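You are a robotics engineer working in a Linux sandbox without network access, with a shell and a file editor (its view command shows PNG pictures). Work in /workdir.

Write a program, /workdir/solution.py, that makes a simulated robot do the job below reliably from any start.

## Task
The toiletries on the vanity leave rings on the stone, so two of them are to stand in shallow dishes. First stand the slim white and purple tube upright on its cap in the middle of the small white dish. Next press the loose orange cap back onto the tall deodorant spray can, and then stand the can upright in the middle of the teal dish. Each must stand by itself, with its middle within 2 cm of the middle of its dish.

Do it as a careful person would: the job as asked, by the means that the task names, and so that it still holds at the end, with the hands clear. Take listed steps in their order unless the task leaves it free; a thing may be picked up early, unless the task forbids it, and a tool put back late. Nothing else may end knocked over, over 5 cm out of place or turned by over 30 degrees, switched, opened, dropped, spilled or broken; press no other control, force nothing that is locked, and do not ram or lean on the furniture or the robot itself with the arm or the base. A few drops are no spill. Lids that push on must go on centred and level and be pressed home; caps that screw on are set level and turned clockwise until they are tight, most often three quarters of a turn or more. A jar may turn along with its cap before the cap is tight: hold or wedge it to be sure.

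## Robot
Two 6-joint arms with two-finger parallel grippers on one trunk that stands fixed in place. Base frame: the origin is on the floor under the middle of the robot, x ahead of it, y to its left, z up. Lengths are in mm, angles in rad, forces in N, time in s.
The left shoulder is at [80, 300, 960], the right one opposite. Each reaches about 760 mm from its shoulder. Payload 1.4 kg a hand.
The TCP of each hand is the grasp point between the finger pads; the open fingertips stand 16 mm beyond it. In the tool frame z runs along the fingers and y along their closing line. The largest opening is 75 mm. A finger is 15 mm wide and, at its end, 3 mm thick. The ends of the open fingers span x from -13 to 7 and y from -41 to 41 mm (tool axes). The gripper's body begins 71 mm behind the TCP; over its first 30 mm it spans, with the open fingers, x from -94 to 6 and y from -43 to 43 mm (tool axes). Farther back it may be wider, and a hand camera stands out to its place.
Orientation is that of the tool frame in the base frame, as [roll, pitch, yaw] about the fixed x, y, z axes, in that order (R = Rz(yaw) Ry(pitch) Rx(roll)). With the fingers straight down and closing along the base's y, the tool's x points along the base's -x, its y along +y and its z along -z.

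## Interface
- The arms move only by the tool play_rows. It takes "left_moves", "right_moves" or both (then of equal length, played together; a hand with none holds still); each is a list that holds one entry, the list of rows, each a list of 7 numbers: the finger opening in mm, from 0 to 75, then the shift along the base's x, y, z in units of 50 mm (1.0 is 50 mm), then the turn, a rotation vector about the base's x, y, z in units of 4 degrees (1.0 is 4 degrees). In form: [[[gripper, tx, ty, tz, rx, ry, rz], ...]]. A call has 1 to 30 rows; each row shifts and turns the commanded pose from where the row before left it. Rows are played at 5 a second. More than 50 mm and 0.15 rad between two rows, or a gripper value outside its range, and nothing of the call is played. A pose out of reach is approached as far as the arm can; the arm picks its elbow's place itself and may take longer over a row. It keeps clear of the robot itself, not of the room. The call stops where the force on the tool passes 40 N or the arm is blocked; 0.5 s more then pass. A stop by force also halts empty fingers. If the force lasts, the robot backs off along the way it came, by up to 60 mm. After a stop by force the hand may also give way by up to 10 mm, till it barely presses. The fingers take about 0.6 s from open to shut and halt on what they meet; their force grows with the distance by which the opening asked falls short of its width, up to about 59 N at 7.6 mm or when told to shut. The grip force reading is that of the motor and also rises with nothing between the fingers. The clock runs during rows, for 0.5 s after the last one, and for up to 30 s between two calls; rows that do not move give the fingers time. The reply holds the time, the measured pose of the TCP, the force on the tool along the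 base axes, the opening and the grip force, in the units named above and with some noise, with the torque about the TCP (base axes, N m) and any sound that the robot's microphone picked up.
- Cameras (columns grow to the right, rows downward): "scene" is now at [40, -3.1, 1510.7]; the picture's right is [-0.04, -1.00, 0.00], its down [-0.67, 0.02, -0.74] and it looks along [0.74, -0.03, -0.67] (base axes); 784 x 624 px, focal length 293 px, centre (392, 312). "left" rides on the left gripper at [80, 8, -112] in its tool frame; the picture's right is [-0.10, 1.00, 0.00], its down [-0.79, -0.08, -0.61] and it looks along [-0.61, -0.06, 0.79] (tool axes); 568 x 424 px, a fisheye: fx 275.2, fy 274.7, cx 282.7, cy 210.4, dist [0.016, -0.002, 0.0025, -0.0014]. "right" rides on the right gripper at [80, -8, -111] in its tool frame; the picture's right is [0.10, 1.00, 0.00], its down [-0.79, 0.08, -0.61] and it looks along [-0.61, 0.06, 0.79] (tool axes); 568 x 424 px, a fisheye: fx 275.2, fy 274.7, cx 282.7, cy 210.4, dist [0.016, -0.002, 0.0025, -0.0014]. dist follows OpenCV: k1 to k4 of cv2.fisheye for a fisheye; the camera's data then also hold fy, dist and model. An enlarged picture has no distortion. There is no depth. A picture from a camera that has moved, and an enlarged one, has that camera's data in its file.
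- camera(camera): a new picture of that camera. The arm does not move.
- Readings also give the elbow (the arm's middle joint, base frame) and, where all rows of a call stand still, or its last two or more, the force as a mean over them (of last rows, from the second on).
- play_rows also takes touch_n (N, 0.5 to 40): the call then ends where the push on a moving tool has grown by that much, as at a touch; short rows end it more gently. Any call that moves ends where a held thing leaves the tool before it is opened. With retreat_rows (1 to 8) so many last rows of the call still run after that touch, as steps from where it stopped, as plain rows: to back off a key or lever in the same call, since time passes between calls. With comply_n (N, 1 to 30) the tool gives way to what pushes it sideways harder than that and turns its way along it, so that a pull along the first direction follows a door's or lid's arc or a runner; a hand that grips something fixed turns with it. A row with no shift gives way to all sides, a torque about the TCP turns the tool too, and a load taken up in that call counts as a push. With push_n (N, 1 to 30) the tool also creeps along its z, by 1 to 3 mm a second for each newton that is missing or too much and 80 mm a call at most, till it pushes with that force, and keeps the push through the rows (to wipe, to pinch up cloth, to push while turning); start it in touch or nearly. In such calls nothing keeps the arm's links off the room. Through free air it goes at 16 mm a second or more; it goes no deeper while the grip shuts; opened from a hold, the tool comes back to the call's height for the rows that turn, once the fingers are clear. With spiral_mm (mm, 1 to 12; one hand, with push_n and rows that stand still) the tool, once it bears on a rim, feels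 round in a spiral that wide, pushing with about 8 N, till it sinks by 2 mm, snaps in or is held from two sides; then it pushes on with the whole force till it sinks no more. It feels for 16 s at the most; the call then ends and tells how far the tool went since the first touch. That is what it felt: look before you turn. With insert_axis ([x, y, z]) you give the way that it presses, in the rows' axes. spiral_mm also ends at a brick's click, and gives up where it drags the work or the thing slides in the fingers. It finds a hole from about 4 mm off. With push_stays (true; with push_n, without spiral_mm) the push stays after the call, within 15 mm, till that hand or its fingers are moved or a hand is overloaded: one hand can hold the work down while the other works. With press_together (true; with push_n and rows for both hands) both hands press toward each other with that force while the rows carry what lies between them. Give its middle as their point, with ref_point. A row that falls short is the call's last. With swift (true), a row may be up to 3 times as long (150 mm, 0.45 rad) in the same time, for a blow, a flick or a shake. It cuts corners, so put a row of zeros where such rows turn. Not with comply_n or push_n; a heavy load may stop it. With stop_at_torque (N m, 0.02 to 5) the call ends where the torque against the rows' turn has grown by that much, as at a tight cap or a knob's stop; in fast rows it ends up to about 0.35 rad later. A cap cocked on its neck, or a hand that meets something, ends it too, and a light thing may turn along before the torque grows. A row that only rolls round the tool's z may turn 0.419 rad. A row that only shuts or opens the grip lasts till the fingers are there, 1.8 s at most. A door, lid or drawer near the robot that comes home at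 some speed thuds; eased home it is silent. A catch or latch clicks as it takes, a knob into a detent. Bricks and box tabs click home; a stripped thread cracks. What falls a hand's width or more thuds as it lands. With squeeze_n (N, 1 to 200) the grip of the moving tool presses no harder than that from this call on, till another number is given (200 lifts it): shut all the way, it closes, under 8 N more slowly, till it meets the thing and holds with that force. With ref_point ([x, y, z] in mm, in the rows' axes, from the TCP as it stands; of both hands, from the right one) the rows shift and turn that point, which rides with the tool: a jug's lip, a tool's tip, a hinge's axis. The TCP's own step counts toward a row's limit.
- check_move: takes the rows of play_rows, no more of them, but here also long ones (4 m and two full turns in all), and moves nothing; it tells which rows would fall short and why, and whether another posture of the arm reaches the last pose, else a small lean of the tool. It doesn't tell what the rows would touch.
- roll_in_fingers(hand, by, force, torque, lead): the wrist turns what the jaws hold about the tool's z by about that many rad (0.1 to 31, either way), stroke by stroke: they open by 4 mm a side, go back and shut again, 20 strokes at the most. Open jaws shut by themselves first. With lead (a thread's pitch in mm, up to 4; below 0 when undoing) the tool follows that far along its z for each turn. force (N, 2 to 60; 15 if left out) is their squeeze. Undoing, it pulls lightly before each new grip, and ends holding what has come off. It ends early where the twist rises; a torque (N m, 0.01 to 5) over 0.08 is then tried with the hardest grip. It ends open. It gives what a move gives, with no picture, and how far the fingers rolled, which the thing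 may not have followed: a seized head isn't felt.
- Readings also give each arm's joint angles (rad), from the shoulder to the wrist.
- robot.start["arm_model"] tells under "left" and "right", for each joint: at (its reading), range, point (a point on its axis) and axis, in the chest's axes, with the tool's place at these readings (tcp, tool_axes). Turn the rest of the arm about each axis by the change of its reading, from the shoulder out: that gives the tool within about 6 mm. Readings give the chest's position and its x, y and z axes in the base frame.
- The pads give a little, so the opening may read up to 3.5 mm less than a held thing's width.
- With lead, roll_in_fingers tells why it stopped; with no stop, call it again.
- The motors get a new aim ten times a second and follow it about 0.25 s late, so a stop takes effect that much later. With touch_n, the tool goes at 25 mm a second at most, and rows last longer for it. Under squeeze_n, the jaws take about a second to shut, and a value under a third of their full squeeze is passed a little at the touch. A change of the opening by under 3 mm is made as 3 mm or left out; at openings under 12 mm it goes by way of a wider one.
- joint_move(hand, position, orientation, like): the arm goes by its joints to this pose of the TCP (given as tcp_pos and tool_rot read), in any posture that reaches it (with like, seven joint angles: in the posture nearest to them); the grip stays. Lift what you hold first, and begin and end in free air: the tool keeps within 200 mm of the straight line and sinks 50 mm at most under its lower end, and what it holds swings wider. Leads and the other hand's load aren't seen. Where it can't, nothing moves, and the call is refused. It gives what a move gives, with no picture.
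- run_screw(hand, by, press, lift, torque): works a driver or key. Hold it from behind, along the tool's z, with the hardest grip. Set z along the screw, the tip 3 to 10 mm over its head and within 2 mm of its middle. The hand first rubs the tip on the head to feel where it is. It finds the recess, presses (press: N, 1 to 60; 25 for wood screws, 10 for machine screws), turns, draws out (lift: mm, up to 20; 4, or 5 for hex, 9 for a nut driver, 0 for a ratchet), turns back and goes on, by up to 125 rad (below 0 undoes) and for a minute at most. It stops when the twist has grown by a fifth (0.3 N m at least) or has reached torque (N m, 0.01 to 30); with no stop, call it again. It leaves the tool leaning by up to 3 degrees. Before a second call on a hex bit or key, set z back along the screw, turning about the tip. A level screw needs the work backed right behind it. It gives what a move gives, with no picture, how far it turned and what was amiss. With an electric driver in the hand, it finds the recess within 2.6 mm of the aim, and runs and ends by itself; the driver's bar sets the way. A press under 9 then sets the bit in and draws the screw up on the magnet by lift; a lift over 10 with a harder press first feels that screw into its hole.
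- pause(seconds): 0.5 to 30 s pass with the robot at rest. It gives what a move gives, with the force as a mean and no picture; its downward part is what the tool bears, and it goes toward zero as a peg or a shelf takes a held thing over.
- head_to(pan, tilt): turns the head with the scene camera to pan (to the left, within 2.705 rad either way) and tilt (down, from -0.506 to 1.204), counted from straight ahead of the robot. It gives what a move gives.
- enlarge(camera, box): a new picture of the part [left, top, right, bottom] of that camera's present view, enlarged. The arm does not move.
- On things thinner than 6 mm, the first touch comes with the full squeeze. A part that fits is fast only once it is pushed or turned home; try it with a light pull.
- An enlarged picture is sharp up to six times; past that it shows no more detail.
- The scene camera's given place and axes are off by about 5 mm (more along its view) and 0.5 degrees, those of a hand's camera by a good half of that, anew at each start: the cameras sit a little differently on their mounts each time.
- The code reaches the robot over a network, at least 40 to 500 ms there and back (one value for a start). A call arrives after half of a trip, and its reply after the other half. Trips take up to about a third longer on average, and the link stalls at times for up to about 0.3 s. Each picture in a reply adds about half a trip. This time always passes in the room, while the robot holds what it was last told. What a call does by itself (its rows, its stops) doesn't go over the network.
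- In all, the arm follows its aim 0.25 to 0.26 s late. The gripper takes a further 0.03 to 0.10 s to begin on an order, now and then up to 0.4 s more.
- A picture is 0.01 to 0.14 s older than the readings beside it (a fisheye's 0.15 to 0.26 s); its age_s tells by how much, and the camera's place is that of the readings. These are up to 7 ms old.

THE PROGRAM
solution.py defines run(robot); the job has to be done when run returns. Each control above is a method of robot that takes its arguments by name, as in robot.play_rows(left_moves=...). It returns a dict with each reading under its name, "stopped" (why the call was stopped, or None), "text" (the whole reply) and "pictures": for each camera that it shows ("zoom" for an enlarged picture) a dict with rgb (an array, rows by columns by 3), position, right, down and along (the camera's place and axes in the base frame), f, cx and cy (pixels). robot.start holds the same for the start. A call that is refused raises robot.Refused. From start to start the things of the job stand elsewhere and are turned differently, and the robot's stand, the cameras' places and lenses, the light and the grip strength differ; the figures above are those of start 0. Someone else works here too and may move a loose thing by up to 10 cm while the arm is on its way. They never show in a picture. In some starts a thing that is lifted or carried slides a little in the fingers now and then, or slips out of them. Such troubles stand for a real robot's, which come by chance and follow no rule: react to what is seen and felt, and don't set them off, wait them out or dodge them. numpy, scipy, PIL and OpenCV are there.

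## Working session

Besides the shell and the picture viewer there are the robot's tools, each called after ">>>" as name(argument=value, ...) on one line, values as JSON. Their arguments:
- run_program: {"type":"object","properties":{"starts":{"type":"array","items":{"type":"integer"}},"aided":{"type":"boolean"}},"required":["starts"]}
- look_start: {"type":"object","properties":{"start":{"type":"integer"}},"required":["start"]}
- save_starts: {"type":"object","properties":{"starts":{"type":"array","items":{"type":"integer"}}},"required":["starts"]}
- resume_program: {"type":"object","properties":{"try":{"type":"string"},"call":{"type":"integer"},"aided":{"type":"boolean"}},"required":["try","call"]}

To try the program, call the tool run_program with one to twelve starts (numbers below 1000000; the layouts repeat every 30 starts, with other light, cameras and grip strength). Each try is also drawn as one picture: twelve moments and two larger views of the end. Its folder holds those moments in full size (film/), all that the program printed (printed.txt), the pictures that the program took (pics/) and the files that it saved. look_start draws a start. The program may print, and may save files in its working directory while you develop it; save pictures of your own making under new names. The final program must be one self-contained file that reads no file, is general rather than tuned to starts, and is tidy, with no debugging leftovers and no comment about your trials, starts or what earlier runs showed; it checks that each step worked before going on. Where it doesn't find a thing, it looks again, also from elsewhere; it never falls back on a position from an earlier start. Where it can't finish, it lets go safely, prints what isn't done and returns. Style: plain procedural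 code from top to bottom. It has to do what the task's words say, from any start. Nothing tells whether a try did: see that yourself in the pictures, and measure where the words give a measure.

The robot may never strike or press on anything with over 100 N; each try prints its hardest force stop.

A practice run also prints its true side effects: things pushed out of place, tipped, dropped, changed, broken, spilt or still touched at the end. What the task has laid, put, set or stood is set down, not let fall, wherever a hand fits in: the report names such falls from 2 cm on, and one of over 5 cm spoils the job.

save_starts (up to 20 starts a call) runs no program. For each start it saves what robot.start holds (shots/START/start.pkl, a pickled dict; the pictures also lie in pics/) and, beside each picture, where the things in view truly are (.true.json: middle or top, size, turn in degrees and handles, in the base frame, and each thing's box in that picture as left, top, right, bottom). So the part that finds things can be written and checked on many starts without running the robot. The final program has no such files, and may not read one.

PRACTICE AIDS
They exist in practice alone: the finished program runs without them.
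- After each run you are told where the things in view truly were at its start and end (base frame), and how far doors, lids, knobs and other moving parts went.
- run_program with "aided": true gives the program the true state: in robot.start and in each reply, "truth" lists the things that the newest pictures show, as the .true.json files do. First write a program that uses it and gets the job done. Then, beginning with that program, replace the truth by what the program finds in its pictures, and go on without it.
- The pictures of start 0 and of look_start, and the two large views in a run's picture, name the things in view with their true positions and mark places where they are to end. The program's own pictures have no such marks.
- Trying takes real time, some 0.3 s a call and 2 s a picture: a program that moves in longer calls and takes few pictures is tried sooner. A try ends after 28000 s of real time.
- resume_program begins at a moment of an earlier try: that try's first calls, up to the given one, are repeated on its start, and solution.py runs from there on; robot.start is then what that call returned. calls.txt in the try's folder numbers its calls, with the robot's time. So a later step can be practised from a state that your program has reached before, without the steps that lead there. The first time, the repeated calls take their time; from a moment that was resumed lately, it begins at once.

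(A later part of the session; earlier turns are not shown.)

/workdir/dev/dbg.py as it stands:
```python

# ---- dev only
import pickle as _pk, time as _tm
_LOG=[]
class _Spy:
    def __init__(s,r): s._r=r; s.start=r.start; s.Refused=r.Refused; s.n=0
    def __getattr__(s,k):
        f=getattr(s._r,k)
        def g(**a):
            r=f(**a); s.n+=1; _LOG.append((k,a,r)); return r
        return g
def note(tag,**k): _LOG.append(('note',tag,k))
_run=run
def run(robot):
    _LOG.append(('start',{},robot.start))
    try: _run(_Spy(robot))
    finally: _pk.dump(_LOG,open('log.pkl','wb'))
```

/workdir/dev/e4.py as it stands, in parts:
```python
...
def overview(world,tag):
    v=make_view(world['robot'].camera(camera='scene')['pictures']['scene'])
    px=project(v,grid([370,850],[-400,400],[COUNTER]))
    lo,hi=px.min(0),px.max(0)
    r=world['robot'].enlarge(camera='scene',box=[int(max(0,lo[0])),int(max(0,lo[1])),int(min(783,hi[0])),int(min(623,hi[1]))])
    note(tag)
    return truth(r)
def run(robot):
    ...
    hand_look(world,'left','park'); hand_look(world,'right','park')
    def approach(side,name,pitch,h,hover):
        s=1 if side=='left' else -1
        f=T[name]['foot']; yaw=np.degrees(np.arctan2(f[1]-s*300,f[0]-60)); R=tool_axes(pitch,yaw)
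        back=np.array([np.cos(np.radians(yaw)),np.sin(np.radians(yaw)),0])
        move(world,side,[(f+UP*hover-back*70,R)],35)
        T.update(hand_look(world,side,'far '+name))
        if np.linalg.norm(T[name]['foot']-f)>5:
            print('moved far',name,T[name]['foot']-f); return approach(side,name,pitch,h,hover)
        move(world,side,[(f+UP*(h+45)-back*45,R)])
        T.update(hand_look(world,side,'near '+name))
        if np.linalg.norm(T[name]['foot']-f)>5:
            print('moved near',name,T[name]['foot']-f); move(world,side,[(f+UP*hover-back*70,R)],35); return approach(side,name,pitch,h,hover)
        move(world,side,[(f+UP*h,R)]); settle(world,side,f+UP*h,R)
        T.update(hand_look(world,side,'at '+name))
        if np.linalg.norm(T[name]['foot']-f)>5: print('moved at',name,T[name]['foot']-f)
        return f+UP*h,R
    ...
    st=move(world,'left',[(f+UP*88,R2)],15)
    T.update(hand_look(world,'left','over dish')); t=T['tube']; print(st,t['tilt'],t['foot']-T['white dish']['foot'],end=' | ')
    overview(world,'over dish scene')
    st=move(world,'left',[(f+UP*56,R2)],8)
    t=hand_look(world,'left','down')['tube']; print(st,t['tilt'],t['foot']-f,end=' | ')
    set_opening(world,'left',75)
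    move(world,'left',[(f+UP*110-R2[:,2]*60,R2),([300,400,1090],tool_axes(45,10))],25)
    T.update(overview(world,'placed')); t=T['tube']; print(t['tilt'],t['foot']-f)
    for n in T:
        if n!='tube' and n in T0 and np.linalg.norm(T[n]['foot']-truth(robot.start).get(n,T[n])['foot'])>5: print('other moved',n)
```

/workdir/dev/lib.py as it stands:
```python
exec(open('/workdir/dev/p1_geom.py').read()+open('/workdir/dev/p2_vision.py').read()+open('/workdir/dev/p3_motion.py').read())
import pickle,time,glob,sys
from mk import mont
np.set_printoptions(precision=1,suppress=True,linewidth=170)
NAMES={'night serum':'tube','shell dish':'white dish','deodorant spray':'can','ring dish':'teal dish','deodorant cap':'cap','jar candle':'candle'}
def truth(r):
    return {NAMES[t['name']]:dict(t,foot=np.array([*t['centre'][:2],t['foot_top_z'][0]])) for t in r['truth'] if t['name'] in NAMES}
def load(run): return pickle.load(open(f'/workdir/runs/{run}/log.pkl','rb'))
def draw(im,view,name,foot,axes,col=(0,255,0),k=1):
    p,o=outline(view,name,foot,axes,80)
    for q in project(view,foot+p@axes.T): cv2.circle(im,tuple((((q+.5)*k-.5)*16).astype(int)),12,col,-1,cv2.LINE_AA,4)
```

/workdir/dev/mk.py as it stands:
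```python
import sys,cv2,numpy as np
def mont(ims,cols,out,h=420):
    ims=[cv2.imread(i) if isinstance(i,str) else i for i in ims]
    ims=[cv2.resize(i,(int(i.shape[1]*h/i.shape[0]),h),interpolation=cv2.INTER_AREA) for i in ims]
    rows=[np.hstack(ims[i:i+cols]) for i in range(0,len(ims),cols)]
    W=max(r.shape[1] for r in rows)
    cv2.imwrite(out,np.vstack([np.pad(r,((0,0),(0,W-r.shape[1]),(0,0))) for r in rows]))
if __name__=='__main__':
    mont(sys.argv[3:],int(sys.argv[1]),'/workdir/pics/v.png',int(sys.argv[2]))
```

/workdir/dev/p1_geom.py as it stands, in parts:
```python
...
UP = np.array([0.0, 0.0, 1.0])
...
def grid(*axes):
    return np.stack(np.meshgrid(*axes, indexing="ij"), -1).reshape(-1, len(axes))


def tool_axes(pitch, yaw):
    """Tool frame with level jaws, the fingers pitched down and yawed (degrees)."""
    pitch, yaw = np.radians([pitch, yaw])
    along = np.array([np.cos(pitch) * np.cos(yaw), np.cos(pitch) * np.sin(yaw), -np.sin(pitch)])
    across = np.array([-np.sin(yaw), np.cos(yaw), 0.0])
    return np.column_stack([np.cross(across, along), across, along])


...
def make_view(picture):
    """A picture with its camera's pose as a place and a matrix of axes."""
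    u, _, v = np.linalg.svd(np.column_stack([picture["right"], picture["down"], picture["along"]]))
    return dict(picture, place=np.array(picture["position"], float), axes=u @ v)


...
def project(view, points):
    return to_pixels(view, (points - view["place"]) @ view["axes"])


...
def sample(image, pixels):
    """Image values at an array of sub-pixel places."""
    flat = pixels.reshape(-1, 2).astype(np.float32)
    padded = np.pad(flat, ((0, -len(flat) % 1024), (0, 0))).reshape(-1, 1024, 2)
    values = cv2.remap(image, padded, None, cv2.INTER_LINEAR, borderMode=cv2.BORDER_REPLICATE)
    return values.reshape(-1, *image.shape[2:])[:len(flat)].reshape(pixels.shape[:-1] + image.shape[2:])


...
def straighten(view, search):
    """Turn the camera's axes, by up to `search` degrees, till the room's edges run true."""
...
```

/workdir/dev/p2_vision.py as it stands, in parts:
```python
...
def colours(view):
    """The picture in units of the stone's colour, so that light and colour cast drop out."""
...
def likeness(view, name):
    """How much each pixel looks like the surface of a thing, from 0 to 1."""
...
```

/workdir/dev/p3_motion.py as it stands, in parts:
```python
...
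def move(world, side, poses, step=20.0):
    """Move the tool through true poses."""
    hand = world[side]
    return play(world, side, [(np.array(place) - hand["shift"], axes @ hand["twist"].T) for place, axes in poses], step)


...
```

View /workdir/pics/v.png

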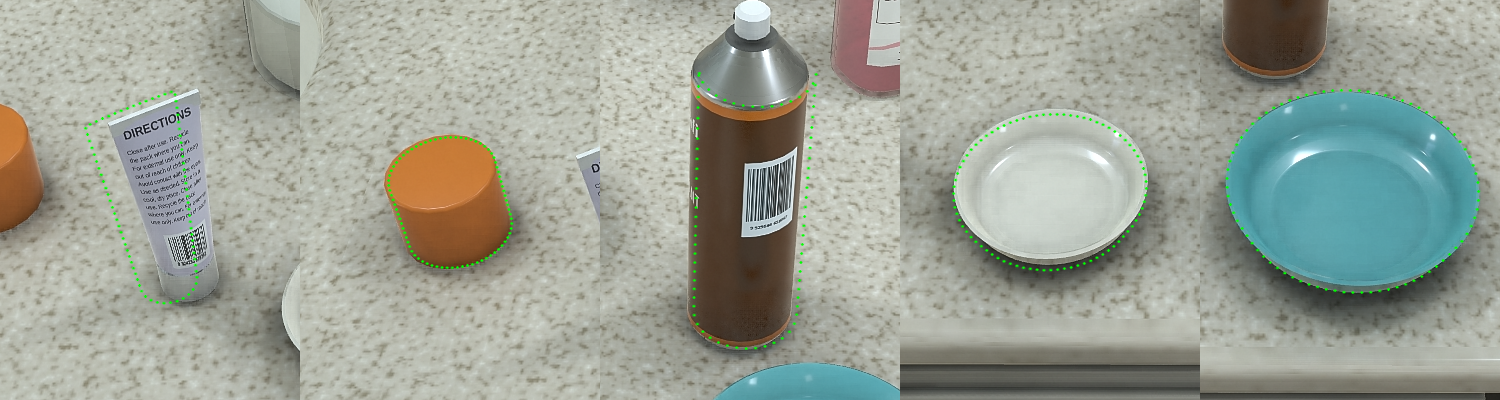

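```bash
cd /workdir/dev; python3 - <<'E'
s=open('e4.py').read()
s=s.replace("""    def approach(side,name,pitch,h,hover):""","""    def approach(side,name,pitch,h,hover,only=False):""")
s=s.replace("""        move(world,side,[(f+UP*h,R)]); settle""","""        if only:
            robot.enlarge(camera=side,box=[172,40,392,260]); note('zoom '+name)
            move(world,side,[(f+UP*hover-back*90,R),([300,s*400,1090],tool_axes(45,s*10))],35); return
        move(world,side,[(f+UP*h,R)]); settle""")
s=s.replace("""    for n in T:
        if n!='tube'""","""    approach('left','cap',40,25,150,True)
    approach('right','can',30,130,200,True)
    T.update(overview(world,'end'))
    for n in T:
        if n!='tube'""")
open('e4.py','w').write(s)
E
cat p1_geom.py p3_motion.py e4.py dbg.py > ../solution.py
```

```text
(no output)
```

>>> run_program(starts=[63,64,65,66,67,68,70,71,72,73,74,75], aided=true)

```text
start 63: the program ran to its end; ended at 65 s after 43 calls; force stops 0; side effects: none; picture: runs/009_start63/film.png
truly, at the start (base frame, mm): night serum middle [669.0, 164.0, 950.0], turned 93.0 degrees; shell dish middle [520.0, 20.0, 906.0], turned 0.0 degrees; deodorant spray middle [640.0, -141.0, 986.0], turned 48.0 degrees; ring dish middle [530.0, -110.0, 908.0], turned 0.0 degrees; deodorant cap middle [600.0, 210.0, 914.0], turned 0.0 degrees; jar candle middle [710.0, 48.0, 932.0], turned 0.0 degrees; top vanity drawer middle [643.0, -9.0, 765.0], slid to 0.0 (shut 0.0, open 390.0); hand soap middle [812.0, 255.0, 971.0], turned -50.0 degrees
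truly, at the end (base frame, mm): night serum middle [544.0, 28.0, 950.0], turned 140.0 degrees; shell dish middle [501.0, -12.0, 906.0], turned -15.0 degrees; deodorant spray middle [640.0, -141.0, 986.0], turned 48.0 degrees; ring dish middle [530.0, -110.0, 908.0], turned 0.0 degrees; deodorant cap middle [600.0, 210.0, 914.0], turned 0.0 degrees
truly, parts that move: top vanity drawer slides from 0 (shut) to 390 (open) mm: 0 at the start, 0 to 0 on the way, 0 at the end; hand soap pump slides from 0 (shut) to 14 (open) mm: -0 at the start, -0 to -0 on the way, -0 at the end; dental tape lid turns from 0 (shut) to 120 (open) degrees: -0 at the start, -0 to -0 on the way, -0 at the end; left sink cold tap turns from 0 (shut) to 80 (open) degrees: 0 at the start, 0 to 0 on the way, 0 at the end; rose hand wash pump slides from 0 (shut) to 14 (open) mm: -0 at the start, -0 to -0 on the way, -0 at the end; right sink hot tap turns from 0 (shut) to 80 (open) degrees: 0 at the start, 0 to 0 on the way, 0 at the end
tube gap 29.4 2 [669.0, 166.0, 951.0] 4.0 | None 2 [664.0, 168.0, 972.0] | stopped in row 16 (left hand): the held thing left the tool; the commanded pose is now the measured one 15 [26. 44. -3.] | None 4 [19.  7.  0.] | 0 [24.  8.  0.]
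other moved white dish

start 64: the program ran to its end; ended at 74 s after 46 calls; force stops 0; side effects: none; picture: runs/009_start64/film.png
truly, at the start (base frame, mm): night serum middle [554.0, 141.0, 950.0], turned -171.0 degrees; shell dish middle [520.0, 20.0, 906.0], turned 0.0 degrees; deodorant spray middle [651.0, -142.0, 986.0], turned 70.0 degrees; ring dish middle [530.0, -110.0, 908.0], turned 0.0 degrees; deodorant cap middle [600.0, 210.0, 914.0], turned 0.0 degrees; top vanity drawer middle [643.0, -9.0, 765.0], slid to 0.0 (shut 0.0, open 390.0); jar candle middle [710.0, 48.0, 932.0], turned 0.0 degrees; hand soap middle [812.0, 255.0, 971.0], turned -50.0 degrees
truly, at the end (base frame, mm): night serum middle [519.0, 26.0, 957.0], turned 177.0 degrees; shell dish middle [520.0, 20.0, 906.0], turned 0.0 degrees; deodorant spray middle [651.0, -142.0, 986.0], turned 70.0 degrees; ring dish middle [530.0, -110.0, 908.0], turned 0.0 degrees; deodorant cap middle [600.0, 210.0, 914.0], turned 0.0 degrees
truly, parts that move: top vanity drawer slides from 0 (shut) to 390 (open) mm: 0 at the start, 0 to 0 on the way, 0 at the end; hand soap pump slides from 0 (shut) to 14 (open) mm: -0 at the start, -0 to -0 on the way, -0 at the end; dental tape lid turns from 0 (shut) to 120 (open) degrees: -0 at the start, -0 to -0 on the way, -0 at the end; rose hand wash pump slides from 0 (shut) to 14 (open) mm: -0 at the start, -0 to -0 on the way, -0 at the end; middle vanity drawer slides from 0 (shut) to 390 (open) mm: 0 at the start, 0 to 0 on the way, 0 at the end; left sink cold tap turns from 0 (shut) to 80 (open) degrees: 0 at the start, 0 to 0 on the way, 0 at the end; right sink hot tap turns from 0 (shut) to 80 (open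) degrees: 0 at the start, 0 to 0 on the way, 0 at the end
tube gap 25.2 0 [554.0, 143.0, 950.0] 1.0 | None 1 [553.0, 145.0, 980.0] | None 1 [ 0.  9. 42.] | None 1 [-1.  5. 14.] | 0 [-1.  6.  7.]

start 65: the program ran to its end; ended at 57 s after 46 calls; force stops 0; side effects: none; picture: runs/009_start65/film.png
truly, at the start (base frame, mm): night serum middle [567.0, 80.0, 950.0], turned 133.0 degrees; shell dish middle [470.0, 20.0, 906.0], turned 0.0 degrees; deodorant spray middle [453.0, -217.0, 986.0], turned 46.0 degrees; ring dish middle [480.0, -110.0, 908.0], turned 0.0 degrees; deodorant cap middle [550.0, 210.0, 914.0], turned 0.0 degrees; top vanity drawer middle [593.0, -9.0, 765.0], slid to 0.0 (shut 0.0, open 390.0); jar candle middle [660.0, 48.0, 932.0], turned 0.0 degrees
truly, at the end (base frame, mm): night serum middle [468.0, 19.0, 957.0], turned 123.0 degrees; shell dish middle [470.0, 20.0, 906.0], turned 0.0 degrees; deodorant spray middle [453.0, -217.0, 986.0], turned 46.0 degrees; ring dish middle [480.0, -110.0, 908.0], turned 0.0 degrees; deodorant cap middle [550.0, 210.0, 914.0], turned 0.0 degrees
truly, parts that move: top vanity drawer slides from 0 (shut) to 390 (open) mm: 0 at the start, 0 to 0 on the way, 0 at the end; hand soap pump slides from 0 (shut) to 14 (open) mm: -0 at the start, -0 to -0 on the way, -0 at the end; rose hand wash pump slides from 0 (shut) to 14 (open) mm: -0 at the start, -0 to -0 on the way, -0 at the end; middle vanity drawer slides from 0 (shut) to 390 (open) mm: 0 at the start, 0 to 0 on the way, 0 at the end; left sink cold tap turns from 0 (shut) to 80 (open) degrees: 0 at the start, 0 to 0 on the way, 0 at the end
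tube gap 23.9 1 [566.0, 78.0, 950.0] 1.0 | None 2 [565.0, 79.0, 977.0] | None 2 [-1. -2. 32.] | None 1 [-2. -1. 11.] | 0 [-2. -1.  7.]

start 66: the program ran to its end; ended at 54 s after 43 calls; force stops 0; side effects: none; picture: runs/009_start66/film.png
truly, at the start (base frame, mm): night serum middle [444.0, 169.0, 950.0], turned 68.0 degrees; shell dish middle [470.0, 70.0, 906.0], turned 0.0 degrees; deodorant spray middle [586.0, -104.0, 986.0], turned 16.0 degrees; ring dish middle [480.0, -60.0, 908.0], turned 0.0 degrees; deodorant cap middle [550.0, 260.0, 914.0], turned 0.0 degrees; top vanity drawer middle [593.0, 41.0, 765.0], slid to 0.0 (shut 0.0, open 390.0); jar candle middle [660.0, 98.0, 932.0], turned 0.0 degrees
truly, at the end (base frame, mm): night serum middle [469.0, 78.0, 957.0], turned 58.0 degrees; shell dish middle [470.0, 70.0, 906.0], turned 0.0 degrees; deodorant spray middle [586.0, -104.0, 986.0], turned 16.0 degrees; ring dish middle [480.0, -60.0, 908.0], turned 0.0 degrees; deodorant cap middle [550.0, 260.0, 914.0], turned 0.0 degrees
truly, parts that move: top vanity drawer slides from 0 (shut) to 390 (open) mm: 0 at the start, 0 to 0 on the way, 0 at the end; hand soap pump slides from 0 (shut) to 14 (open) mm: -0 at the start, -0 to -0 on the way, -0 at the end; dental tape lid turns from 0 (shut) to 120 (open) degrees: -0 at the start, -0 to -0 on the way, -0 at the end; middle vanity drawer slides from 0 (shut) to 390 (open) mm: 0 at the start, 0 to 0 on the way, 0 at the end; rose hand wash pump slides from 0 (shut) to 14 (open) mm: -0 at the start, -0 to -0 on the way, -0 at the end; left sink cold tap turns from 0 (shut) to 80 (open) degrees: 0 at the start, 0 to 0 on the way, 0 at the end; right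 sink hot tap turns from 0 (shut) to 80 (open) degrees: 0 at the start, 0 to 0 on the way, 0 at the end
tube gap 32.0 1 [445.0, 173.0, 950.0] 1.0 | None 2 [440.0, 175.0, 979.0] | None 2 [-2. 12. 36.] | None 1 [-1. 10.  9.] | 0 [-1.  8.  7.]

start 67: the program ran to its end; ended at 69 s after 46 calls; force stops 0; side effects: none; picture: runs/009_start67/film.png
truly, at the start (base frame, mm): night serum middle [417.0, 82.0, 950.0], turned 61.0 degrees; shell dish middle [470.0, -30.0, 906.0], turned 0.0 degrees; deodorant spray middle [482.0, -270.0, 986.0], turned -43.0 degrees; ring dish middle [480.0, -160.0, 908.0], turned 0.0 degrees; deodorant cap middle [550.0, 160.0, 914.0], turned 0.0 degrees; top vanity drawer middle [593.0, -59.0, 765.0], slid to 0.0 (shut 0.0, open 390.0)
truly, at the end (base frame, mm): night serum middle [471.0, -26.0, 957.0], turned 54.0 degrees; shell dish middle [470.0, -30.0, 906.0], turned 0.0 degrees; deodorant spray middle [482.0, -270.0, 986.0], turned -43.0 degrees; ring dish middle [480.0, -160.0, 908.0], turned 0.0 degrees; deodorant cap middle [550.0, 160.0, 914.0], turned 0.0 degrees
truly, parts that move: top vanity drawer slides from 0 (shut) to 390 (open) mm: 0 at the start, 0 to 0 on the way, 0 at the end; hand soap pump slides from 0 (shut) to 14 (open) mm: -0 at the start, -0 to -0 on the way, -0 at the end; dental tape lid turns from 0 (shut) to 120 (open) degrees: -0 at the start, -0 to -0 on the way, -0 at the end; rose hand wash pump slides from 0 (shut) to 14 (open) mm: -0 at the start, -0 to -0 on the way, -0 at the end; middle vanity drawer slides from 0 (shut) to 390 (open) mm: 0 at the start, 0 to 0 on the way, 0 at the end; left sink cold tap turns from 0 (shut) to 80 (open) degrees: 0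 at the start, 0 to 0 on the way, 0 at the end
tube gap 32.7 0 [417.0, 83.0, 950.0] 0.0 | None 1 [416.0, 84.0, 981.0] | None 1 [ 1.  6. 40.] | None 1 [ 2.  5. 12.] | 0 [1. 4. 7.]

start 68: the program ran to its end; ended at 58 s after 46 calls; force stops 0; side effects: night serum tipped; night serum was dropped, not set down; picture: runs/009_start68/film.png
truly, at the start (base frame, mm): night serum middle [609.0, 83.0, 950.0], turned 24.0 degrees; shell dish middle [470.0, -30.0, 906.0], turned 0.0 degrees; deodorant spray middle [642.0, -127.0, 986.0], turned 110.0 degrees; ring dish middle [480.0, -160.0, 908.0], turned 0.0 degrees; deodorant cap middle [550.0, 160.0, 914.0], turned 0.0 degrees; top vanity drawer middle [593.0, -59.0, 765.0], slid to 0.0 (shut 0.0, open 390.0)
truly, at the end (base frame, mm): night serum middle [523.0, -102.0, 904.0], turned -105.0 degrees; shell dish middle [470.0, -30.0, 906.0], turned 0.0 degrees; deodorant spray middle [642.0, -127.0, 986.0], turned 110.0 degrees; ring dish middle [480.0, -160.0, 908.0], turned 0.0 degrees; deodorant cap middle [550.0, 160.0, 914.0], turned 0.0 degrees
truly, parts that move: top vanity drawer slides from 0 (shut) to 390 (open) mm: 0 at the start, 0 to 0 on the way, 0 at the end; hand soap pump slides from 0 (shut) to 14 (open) mm: -0 at the start, -0 to -0 on the way, -0 at the end; rose hand wash pump slides from 0 (shut) to 14 (open) mm: -0 at the start, -0 to -0 on the way, -0 at the end; left sink cold tap turns from 0 (shut) to 80 (open) degrees: 0 at the start, 0 to 0 on the way, 0 at the end
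tube gap 25.7 0 [606.0, 77.0, 950.0] -8.0 | None 0 [607.0, 79.0, 983.0] | None 1 [-3. -5. 36.] | None 1 [-4. -5. 17.] | 97 [ 53. -72. -10.]

start 70: the program ran to its end; ended at 62 s after 45 calls; force stops 0; side effects: none; picture: runs/009_start70/film.png
truly, at the start (base frame, mm): night serum middle [525.0, 290.0, 950.0], turned -92.0 degrees; shell dish middle [570.0, 70.0, 906.0], turned 0.0 degrees; deodorant spray middle [539.0, -171.0, 986.0], turned -20.0 degrees; ring dish middle [580.0, -60.0, 908.0], turned 0.0 degrees; deodorant cap middle [650.0, 260.0, 914.0], turned 0.0 degrees; top vanity drawer middle [693.0, 41.0, 765.0], slid to 0.0 (shut 0.0, open 390.0); jar candle middle [760.0, 98.0, 932.0], turned 0.0 degrees
truly, at the end (base frame, mm): night serum middle [569.0, 73.0, 957.0], turned -115.0 degrees; shell dish middle [570.0, 70.0, 906.0], turned 0.0 degrees; deodorant spray middle [539.0, -171.0, 986.0], turned -20.0 degrees; ring dish middle [580.0, -60.0, 908.0], turned 0.0 degrees; deodorant cap middle [650.0, 260.0, 914.0], turned 0.0 degrees
truly, parts that move: top vanity drawer slides from 0 (shut) to 390 (open) mm: 0 at the start, 0 to 0 on the way, 0 at the end; hand soap pump slides from 0 (shut) to 14 (open) mm: -0 at the start, -0 to -0 on the way, -0 at the end; dental tape lid turns from 0 (shut) to 120 (open) degrees: -0 at the start, -0 to -0 on the way, -0 at the end; rose hand wash pump slides from 0 (shut) to 14 (open) mm: -0 at the start, -0 to -0 on the way, -0 at the end; middle vanity drawer slides from 0 (shut) to 390 (open) mm: 0 at the start, 0 to 0 on the way, 0 at the end; left sink cold tap turns from 0 (shut) to 80 (open) degrees: 0 at the start, 0 to 0 on the way, 0 at the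 end
tube gap 32.7 0 [525.0, 290.0, 950.0] 0.0 | None 2 [522.0, 290.0, 978.0] | None 0 [ 0.  4. 40.] | None 0 [-1.  4. 14.] | 0 [-1.  3.  7.]

start 71: the program ran to its end; ended at 60 s after 43 calls; force stops 0; side effects: none; picture: runs/009_start71/film.png
truly, at the start (base frame, mm): night serum middle [548.0, 221.0, 950.0], turned -66.0 degrees; shell dish middle [570.0, 70.0, 906.0], turned 0.0 degrees; deodorant spray middle [704.0, -15.0, 986.0], turned 24.0 degrees; ring dish middle [580.0, -60.0, 908.0], turned 0.0 degrees; deodorant cap middle [650.0, 260.0, 914.0], turned 0.0 degrees; top vanity drawer middle [693.0, 41.0, 765.0], slid to 0.0 (shut 0.0, open 390.0); jar candle middle [760.0, 98.0, 932.0], turned 0.0 degrees
truly, at the end (base frame, mm): night serum middle [571.0, 80.0, 957.0], turned -28.0 degrees; shell dish middle [570.0, 70.0, 906.0], turned 0.0 degrees; deodorant spray middle [704.0, -15.0, 986.0], turned 24.0 degrees; ring dish middle [580.0, -60.0, 908.0], turned 0.0 degrees; deodorant cap middle [650.0, 260.0, 914.0], turned 0.0 degrees
truly, parts that move: top vanity drawer slides from 0 (shut) to 390 (open) mm: 0 at the start, 0 to 0 on the way, 0 at the end; hand soap pump slides from 0 (shut) to 14 (open) mm: -0 at the start, -0 to -0 on the way, -0 at the end; rose hand wash pump slides from 0 (shut) to 14 (open) mm: -0 at the start, -0 to -0 on the way, -0 at the end; left sink cold tap turns from 0 (shut) to 80 (open) degrees: 0 at the start, 0 to 0 on the way, 0 at the end
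tube gap 28.3 1 [548.0, 222.0, 950.0] 0.0 | None 2 [543.0, 222.0, 977.0] | stopped in row 13 (left hand): the held thing left the tool; the commanded pose is now the measured one 6 [-7.  9.  6.] | None 10 [6. 2. 5.] | 0 [ 1. 10.  7.]

start 72: the program ran to its end; ended at 57 s after 43 calls; force stops 0; side effects: night serum tipped; picture: runs/009_start72/film.png
truly, at the start (base frame, mm): night serum middle [514.0, 245.0, 950.0], turned 104.0 degrees; shell dish middle [520.0, 70.0, 906.0], turned 0.0 degrees; deodorant spray middle [589.0, -172.0, 986.0], turned -111.0 degrees; ring dish middle [530.0, -60.0, 908.0], turned 0.0 degrees; deodorant cap middle [600.0, 260.0, 914.0], turned 0.0 degrees; dental tape lid middle [614.0, 42.0, 748.0], turned to -0.0 degrees (shut 0.0, open 120.0); jar candle middle [710.0, 98.0, 932.0], turned 0.0 degrees; top vanity drawer middle [643.0, 41.0, 765.0], slid to 0.0 (shut 0.0, open 390.0); hand soap middle [812.0, 305.0, 971.0], turned -50.0 degrees
truly, at the end (base frame, mm): night serum middle [550.0, 100.0, 904.0], turned -147.0 degrees; shell dish middle [525.0, 34.0, 906.0], turned 12.0 degrees; deodorant spray middle [589.0, -172.0, 986.0], turned -111.0 degrees; ring dish middle [530.0, -60.0, 908.0], turned 0.0 degrees; deodorant cap middle [600.0, 260.0, 914.0], turned 0.0 degrees
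truly, parts that move: dental tape lid turns from 0 (shut) to 120 (open) degrees: -0 at the start, -0 to -0 on the way, -0 at the end; top vanity drawer slides from 0 (shut) to 390 (open) mm: 0 at the start, 0 to 0 on the way, 0 at the end; hand soap pump slides from 0 (shut) to 14 (open) mm: -0 at the start, -0 to -0 on the way, -0 at the end; rose hand wash pump slides from 0 (shut) to 14 (open) mm: -0 at the start, -0 to -0 on the way, -0 at the end; left sink cold tap turns from 0 (shut) to 80 (open) degrees: 0 at the start, 0 to 0 on the way, 0 at the end; right sink hot tap turns from 0 (shut) to 80 (open) degrees: 0 at the start, 0 to 0 on the way, 0 at the end
tube gap 30.4 0 [514.0, 246.0, 950.0] 1.0 | stopped in row 6 (left hand): the held thing left the tool; the commanded pose is now the measured one 0 [508.0, 245.0, 950.0] | None 13 [-12.  43.   2.] | None 24 [ 1.  6. -4.] | 97 [ 30.  30. -10.]
other moved white dish

start 73: the program ran to its end; ended at 59 s after 46 calls; force stops 0; side effects: none; picture: runs/009_start73/film.png
truly, at the start (base frame, mm): night serum middle [623.0, 28.0, 950.0], turned -30.0 degrees; shell dish middle [520.0, 20.0, 906.0], turned 0.0 degrees; deodorant spray middle [638.0, -213.0, 986.0], turned 169.0 degrees; ring dish middle [530.0, -110.0, 908.0], turned 0.0 degrees; deodorant cap middle [600.0, 210.0, 914.0], turned 0.0 degrees; dental tape lid middle [614.0, -8.0, 748.0], turned to -0.0 degrees (shut 0.0, open 120.0); top vanity drawer middle [643.0, -9.0, 765.0], slid to 0.0 (shut 0.0, open 390.0); jar candle middle [710.0, 48.0, 932.0], turned 0.0 degrees; hand soap middle [812.0, 255.0, 971.0], turned -50.0 degrees
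truly, at the end (base frame, mm): night serum middle [516.0, 21.0, 957.0], turned -36.0 degrees; shell dish middle [520.0, 20.0, 906.0], turned 0.0 degrees; deodorant spray middle [638.0, -213.0, 986.0], turned 169.0 degrees; ring dish middle [530.0, -110.0, 908.0], turned 0.0 degrees; deodorant cap middle [600.0, 210.0, 914.0], turned 0.0 degrees
truly, parts that move: dental tape lid turns from 0 (shut) to 120 (open) degrees: -0 at the start, -0 to -0 on the way, -0 at the end; top vanity drawer slides from 0 (shut) to 390 (open) mm: 0 at the start, 0 to 0 on the way, 0 at the end; hand soap pump slides from 0 (shut) to 14 (open) mm: -0 at the start, -0 to -0 on the way, -0 at the end; rose hand wash pump slides from 0 (shut) to 14 (open) mm: -0 at the start, -0 to -0 on the way, -0 at the end; middle vanity drawer slides from 0 (shut) to 390 (open) mm: 0 at the start, 0 to 0 on the way, 0 at the end; left sink cold tap turns from 0 (shut) to 80 (open) degrees: 0 at the start, 0 to 0 on the way, 0 at the end; right sink hot tap turns from 0 (shut) to 80 (open) degrees: 0 at the start, 0 to 0 on the way, 0 at the end
tube gap 21.7 0 [622.0, 27.0, 950.0] -2.0 | None 0 [619.0, 28.0, 991.0] | None 1 [-2.  2. 31.] | None 1 [-3.  1.  7.] | 0 [-4.  1.  7.]

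start 74: the program ran to its end; ended at 60 s after 43 calls; force stops 0; side effects: none; picture: runs/009_start74/film.png
truly, at the start (base frame, mm): night serum middle [501.0, 147.0, 950.0], turned 49.0 degrees; shell dish middle [520.0, 20.0, 906.0], turned 0.0 degrees; deodorant spray middle [692.0, -154.0, 986.0], turned -158.0 degrees; ring dish middle [530.0, -110.0, 908.0], turned 0.0 degrees; deodorant cap middle [600.0, 210.0, 914.0], turned 0.0 degrees; jar candle middle [710.0, 48.0, 932.0], turned 0.0 degrees; top vanity drawer middle [643.0, -9.0, 765.0], slid to 0.0 (shut 0.0, open 390.0); hand soap middle [812.0, 255.0, 971.0], turned -50.0 degrees
truly, at the end (base frame, mm): night serum middle [518.0, 23.0, 957.0], turned 37.0 degrees; shell dish middle [520.0, 20.0, 906.0], turned 0.0 degrees; deodorant spray middle [692.0, -154.0, 986.0], turned -158.0 degrees; ring dish middle [530.0, -110.0, 908.0], turned 0.0 degrees; deodorant cap middle [600.0, 210.0, 914.0], turned 0.0 degrees
truly, parts that move: top vanity drawer slides from 0 (shut) to 390 (open) mm: 0 at the start, 0 to 0 on the way, 0 at the end; hand soap pump slides from 0 (shut) to 14 (open) mm: -0 at the start, -0 to -0 on the way, -0 at the end; dental tape lid turns from 0 (shut) to 120 (open) degrees: -0 at the start, -0 to -0 on the way, -0 at the end; rose hand wash pump slides from 0 (shut) to 14 (open) mm: -0 at the start, -0 to -0 on the way, -0 at the end; left sink cold tap turns from 0 (shut) to 80 (open) degrees: 0 at the start, 0 to 0 on the way, 0 at the end; right sink hot tap turns from 0 (shut) to 80 (open) degrees: 0 at the start, 0 to 0 on the way, 0 at the end
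tube gap 30.0 1 [501.0, 147.0, 950.0] 0.0 | None 1 [497.0, 148.0, 977.0] | None 1 [-3.  3. 37.] | None 1 [-2.  2. 10.] | 0 [-2.  3.  7.]

start 75: the program ran to its end; ended at 56 s after 43 calls; force stops 0; side effects: none; picture: runs/009_start75/film.png
truly, at the start (base frame, mm): night serum middle [535.0, 219.0, 950.0], turned 149.0 degrees; shell dish middle [520.0, 70.0, 906.0], turned 0.0 degrees; deodorant spray middle [665.0, -122.0, 986.0], turned 64.0 degrees; ring dish middle [530.0, -60.0, 908.0], turned 0.0 degrees; deodorant cap middle [600.0, 260.0, 914.0], turned 0.0 degrees; jar candle middle [710.0, 98.0, 932.0], turned 0.0 degrees; top vanity drawer middle [643.0, 41.0, 765.0], slid to 0.0 (shut 0.0, open 390.0); hand soap middle [812.0, 305.0, 971.0], turned -50.0 degrees
truly, at the end (base frame, mm): night serum middle [514.0, 66.0, 957.0], turned 133.0 degrees; shell dish middle [520.0, 70.0, 906.0], turned 0.0 degrees; deodorant spray middle [665.0, -122.0, 986.0], turned 64.0 degrees; ring dish middle [530.0, -60.0, 908.0], turned 0.0 degrees; deodorant cap middle [600.0, 260.0, 914.0], turned 0.0 degrees
truly, parts that move: top vanity drawer slides from 0 (shut) to 390 (open) mm: 0 at the start, 0 to 0 on the way, 0 at the end; hand soap pump slides from 0 (shut) to 14 (open) mm: -0 at the start, -0 to -0 on the way, -0 at the end; dental tape lid turns from 0 (shut) to 120 (open) degrees: -0 at the start, -0 to -0 on the way, -0 at the end; rose hand wash pump slides from 0 (shut) to 14 (open) mm: -0 at the start, -0 to -0 on the way, -0 at the end; left sink cold tap turns from 0 (shut) to 80 (open) degrees: 0 at the start, 0 to 0 on the way, 0 at the end; right sink hot tap turns from 0 (shut) to 80 (open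) degrees: 0 at the start, 0 to 0 on the way, 0 at the end
tube gap 21.2 1 [535.0, 218.0, 950.0] 2.0 | None 2 [528.0, 219.0, 976.0] | None 2 [-6. -3. 34.] | None 1 [-7. -5. 10.] | 0 [-6. -4.  7.]
```

```bash
cd /workdir/dev; cat > t6.py <<'E'
from lib import *
for st in (63,71,72,68):
    L=load(f'009_start{st}'); on=0; print('--',st)
    for k,a,r in L:
        if k=='note':
            if a=='at tube': on=1
            if a=='placed': break
        elif on and k=='play_rows':
            t=truth(r)['tube']
            print(len(a['left_moves'][0]),r['time_s'],r['left_tcp_pos'],r['left_finger_gap'],r['left_grasp_force'],t['centre'],t['tilt'],truth(r)['white dish']['centre'],(r['stopped'] or '')[:18],[l for l in r['text'].split('\n') if not l.startswith(('left','right','chest','head','time','stopped'))])
E
python3 t6.py
```

```text
-- 63
5 24.5 [669.2, 163.6, 943.4] 29.4 6.1 [669.0, 166.0, 951.0] 2 [520.0, 20.0, 906.0]  []
5 26.2 [669.2, 163.6, 943.4] 29.4 6.0 [669.0, 166.0, 951.0] 2 [520.0, 20.0, 906.0]  []
7 28.8 [666.8, 164.2, 984.9] 29.1 4.9 [664.0, 168.0, 972.0] 2 [520.0, 20.0, 906.0]  []
16 33.6 [524.5, 23.4, 976.3] 19.8 21.6 [527.0, 32.0, 951.0] 15 [501.0, -12.0, 906.0] stopped in row 16  []
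6 36.7 [533.4, 17.1, 974.5] 19.8 4.5 [539.0, 27.0, 951.0] 4 [501.0, -12.0, 906.0]  []
5 38.9 [535.2, 17.4, 976.5] 75.0 0.0 [544.0, 28.0, 950.0] 0 [501.0, -12.0, 906.0]  []
24 44.4 [300.5, 399.5, 1085.8] 75.0 0.1 [544.0, 28.0, 950.0] 0 [501.0, -12.0, 906.0]  []
-- 71
5 21.8 [550.2, 221.0, 944.8] 28.3 7.7 [548.0, 222.0, 950.0] 1 [570.0, 70.0, 906.0]  []
5 23.4 [550.2, 221.0, 944.8] 28.3 6.8 [548.0, 222.0, 950.0] 1 [570.0, 70.0, 906.0]  []
6 25.9 [546.3, 220.6, 972.6] 27.4 6.0 [543.0, 222.0, 977.0] 2 [570.0, 70.0, 906.0]  []
13 29.6 [570.6, 73.9, 986.9] 13.4 0.0 [564.0, 80.0, 958.0] 8 [570.0, 70.0, 906.0] stopped in row 13  []
7 32.8 [586.8, 65.4, 984.4] 10.3 7.0 [576.0, 72.0, 958.0] 10 [570.0, 70.0, 906.0]  []
5 35.0 [575.0, 69.5, 963.7] 74.9 0.1 [571.0, 79.0, 957.0] 1 [570.0, 70.0, 906.0]  []
23 40.2 [299.7, 399.3, 1085.4] 74.9 0.0 [571.0, 80.0, 957.0] 0 [570.0, 70.0, 906.0]  []
-- 72
5 21.1 [514.5, 246.0, 942.5] 30.4 5.8 [514.0, 246.0, 950.0] 0 [520.0, 70.0, 906.0]  []
5 23.0 [514.5, 246.0, 942.5] 30.4 6.4 [514.0, 246.0, 950.0] 0 [520.0, 70.0, 906.0]  []
6 26.1 [513.1, 244.9, 976.3] 12.9 8.4 [508.0, 245.0, 950.0] 0 [520.0, 70.0, 906.0] stopped in row 6 ( []
14 29.8 [519.6, 74.3, 982.9] 12.8 7.5 [512.0, 80.0, 956.0] 13 [524.0, 37.0, 906.0]  []
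6 32.2 [530.7, 68.6, 973.6] 12.8 8.2 [521.0, 76.0, 950.0] 24 [525.0, 35.0, 907.0]  []
5 34.5 [525.5, 70.8, 966.1] 75.0 0.1 [550.0, 100.0, 904.0] 97 [525.0, 34.0, 906.0]  []
22 39.6 [299.1, 401.4, 1088.0] 75.0 0.1 [550.0, 100.0, 904.0] 97 [525.0, 34.0, 906.0]  []
-- 68
5 24.7 [609.6, 83.5, 939.0] 25.7 9.3 [606.0, 77.0, 950.0] 0 [470.0, -30.0, 906.0]  []
5 26.2 [609.6, 83.5, 939.0] 25.7 9.3 [606.0, 77.0, 950.0] 0 [470.0, -30.0, 906.0]  []
7 28.3 [608.9, 83.5, 972.4] 25.7 9.1 [607.0, 79.0, 983.0] 0 [470.0, -30.0, 906.0]  []
14 31.8 [470.4, -28.0, 974.9] 25.7 9.5 [467.0, -35.0, 986.0] 1 [470.0, -30.0, 906.0]  []
6 33.8 [469.4, -28.0, 956.0] 25.7 9.4 [466.0, -35.0, 968.0] 1 [470.0, -30.0, 906.0]  []
5 35.9 [470.3, -29.2, 956.2] 74.5 0.0 [523.0, -102.0, 904.0] 97 [470.0, -30.0, 906.0]  []
25 41.5 [300.0, 399.0, 1086.2] 74.5 0.1 [523.0, -102.0, 904.0] 97 [470.0, -30.0, 906.0]  []
```

```bash
cd /workdir/dev; cat >> lib.py <<'E'
def survey_view(L,tag='survey'):
    i=[j for j,(k,a,r) in enumerate(L) if k=='note' and a==tag][0]
    sc=make_view(L[i-2][2]['pictures']['scene']); A0=sc['axes']; straighten(sc,1.5)
    v=make_view(L[i-1][2]['pictures']['zoom']); v['axes']=sc['axes']@A0.T@v['axes']
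    T=truth(L[0][2]); T.update(truth(L[i-1][2]))
    return v,T
def noted(L,tag):
    for j,(k,a,r) in enumerate(L):
        if k=='note' and a==tag:
            rep=[x[2] for x in L[:j] if x[0] in('play_rows','start')][-1]
            T={}
            for x in L[:j]:
                if x[0]!='note' and 'truth' in x[2]: T.update(truth(x[2]))
            yield make_view(list(L[j-1][2]['pictures'].values())[0]),T,rep
RUNS=sorted(r.split('/')[-1] for r in glob.glob('/workdir/runs/00[79]_start*'))
E
cat > t7.py <<'E'
from lib import *
np.set_printoptions(precision=2)
ims=[];st={n:[] for n in('can','cap','teal dish')}
for run in RUNS:
    v,T=survey_view(load(run))
    c=np.log(colours(v))
    for n,h in (('can',40),('cap',20),('teal dish',10)):
        px=project(v,T[n]['foot']+UP*h+grid(np.arange(-5,6),np.arange(-8,9),[0])); s=sample(c,px)
        st[n].append(np.median(np.c_[s[:,1],s[:,0]-s[:,1],s[:,1]-s[:,2]],0))
    u=project(v,T['tube']['foot']+UP*55).astype(int)
    ims.append(cv2.resize(np.pad(v['rgb'],((80,80),(80,80),(0,0)))[u[1]+10:u[1]+150,u[0]+35:u[0]+125,::-1],None,fx=2,fy=2,interpolation=cv2.INTER_CUBIC))
for n in st: print(n,np.min(st[n],0),np.max(st[n],0))
print(v['f'],v['rgb'].shape)
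mont(ims,8,'../pics/v.png',280)
E
python3 t7.py
```

```text
can [-1.52  0.26  0.2 ] [-1.13  0.42  0.47]
cap [-0.78 -0.01 -0.13] [-0.14  0.51  0.64]
teal dish [-0.16 -0.56 -0.11] [-0.11 -0.45 -0.08]
655.6 (624, 784, 3)
```

View /workdir/pics/v.png

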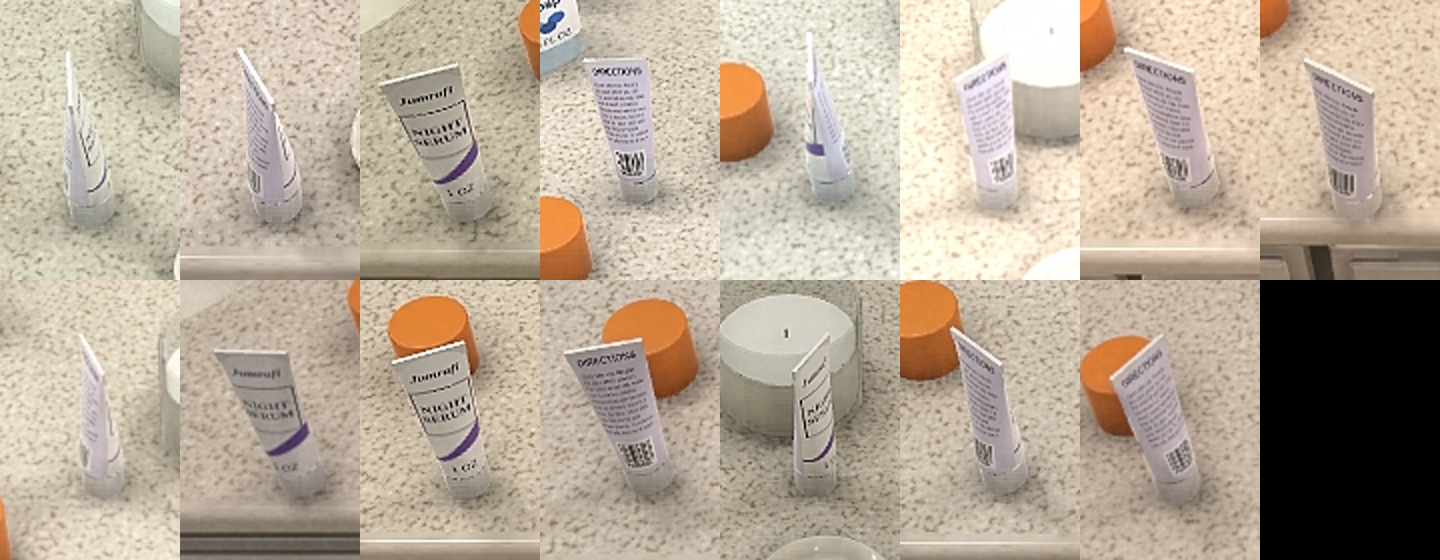

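```bash
cd /workdir/dev; cat > t8.py <<'E'
from lib import *
ims=[]
for run in [RUNS[i] for i in (5,9)]:
    L=load(run); v,T=survey_view(L)
    h=next(noted(L,'far can'))[0]
    for w,sl in ((v,np.s_[100:480,100:700]),(h,np.s_[0:330,:])):
        ims.append(w['rgb'][sl][:,:,::-1]); 
        m=np.dstack([likeness(w,'teal dish'),likeness(w,'can'),likeness(w,'cap')])+likeness(w,'white dish')[...,None]*.5
        ims.append((np.clip(m,0,1)[sl]*255).astype(np.uint8))
mont(ims,2,'../pics/v.png',300)
E
python3 t8.py
```

```text
(no output)
```

View /workdir/pics/v.png

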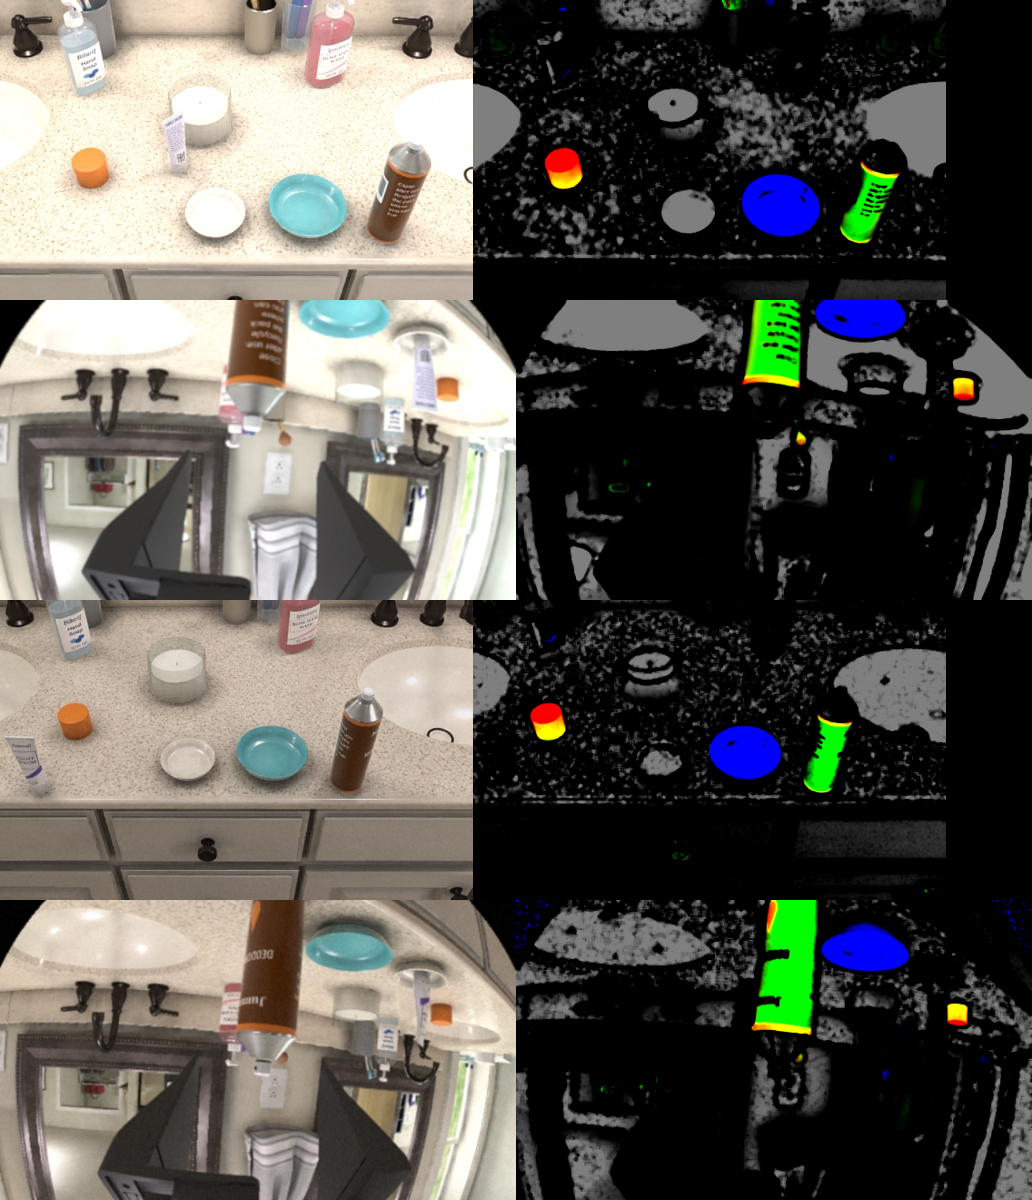

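```bash
cd /workdir/dev; cat > t8.py <<'E'
from lib import *
ims=[]
for run in RUNS[:12]:
    L=load(run); v,T=survey_view(L)
    f=T['white dish']['foot']
    g=grid(np.arange(70,-70,-.6),np.arange(70,-70,-.6),[21])
    n=int(np.sqrt(len(g)))
    ims.append(sample(v['rgb'],project(v,f+g)).reshape(n,n,3)[:,:,::-1])
mont(ims,6,'../pics/v.png',234)
E
python3 t8.py
```

```text
(no output)
```

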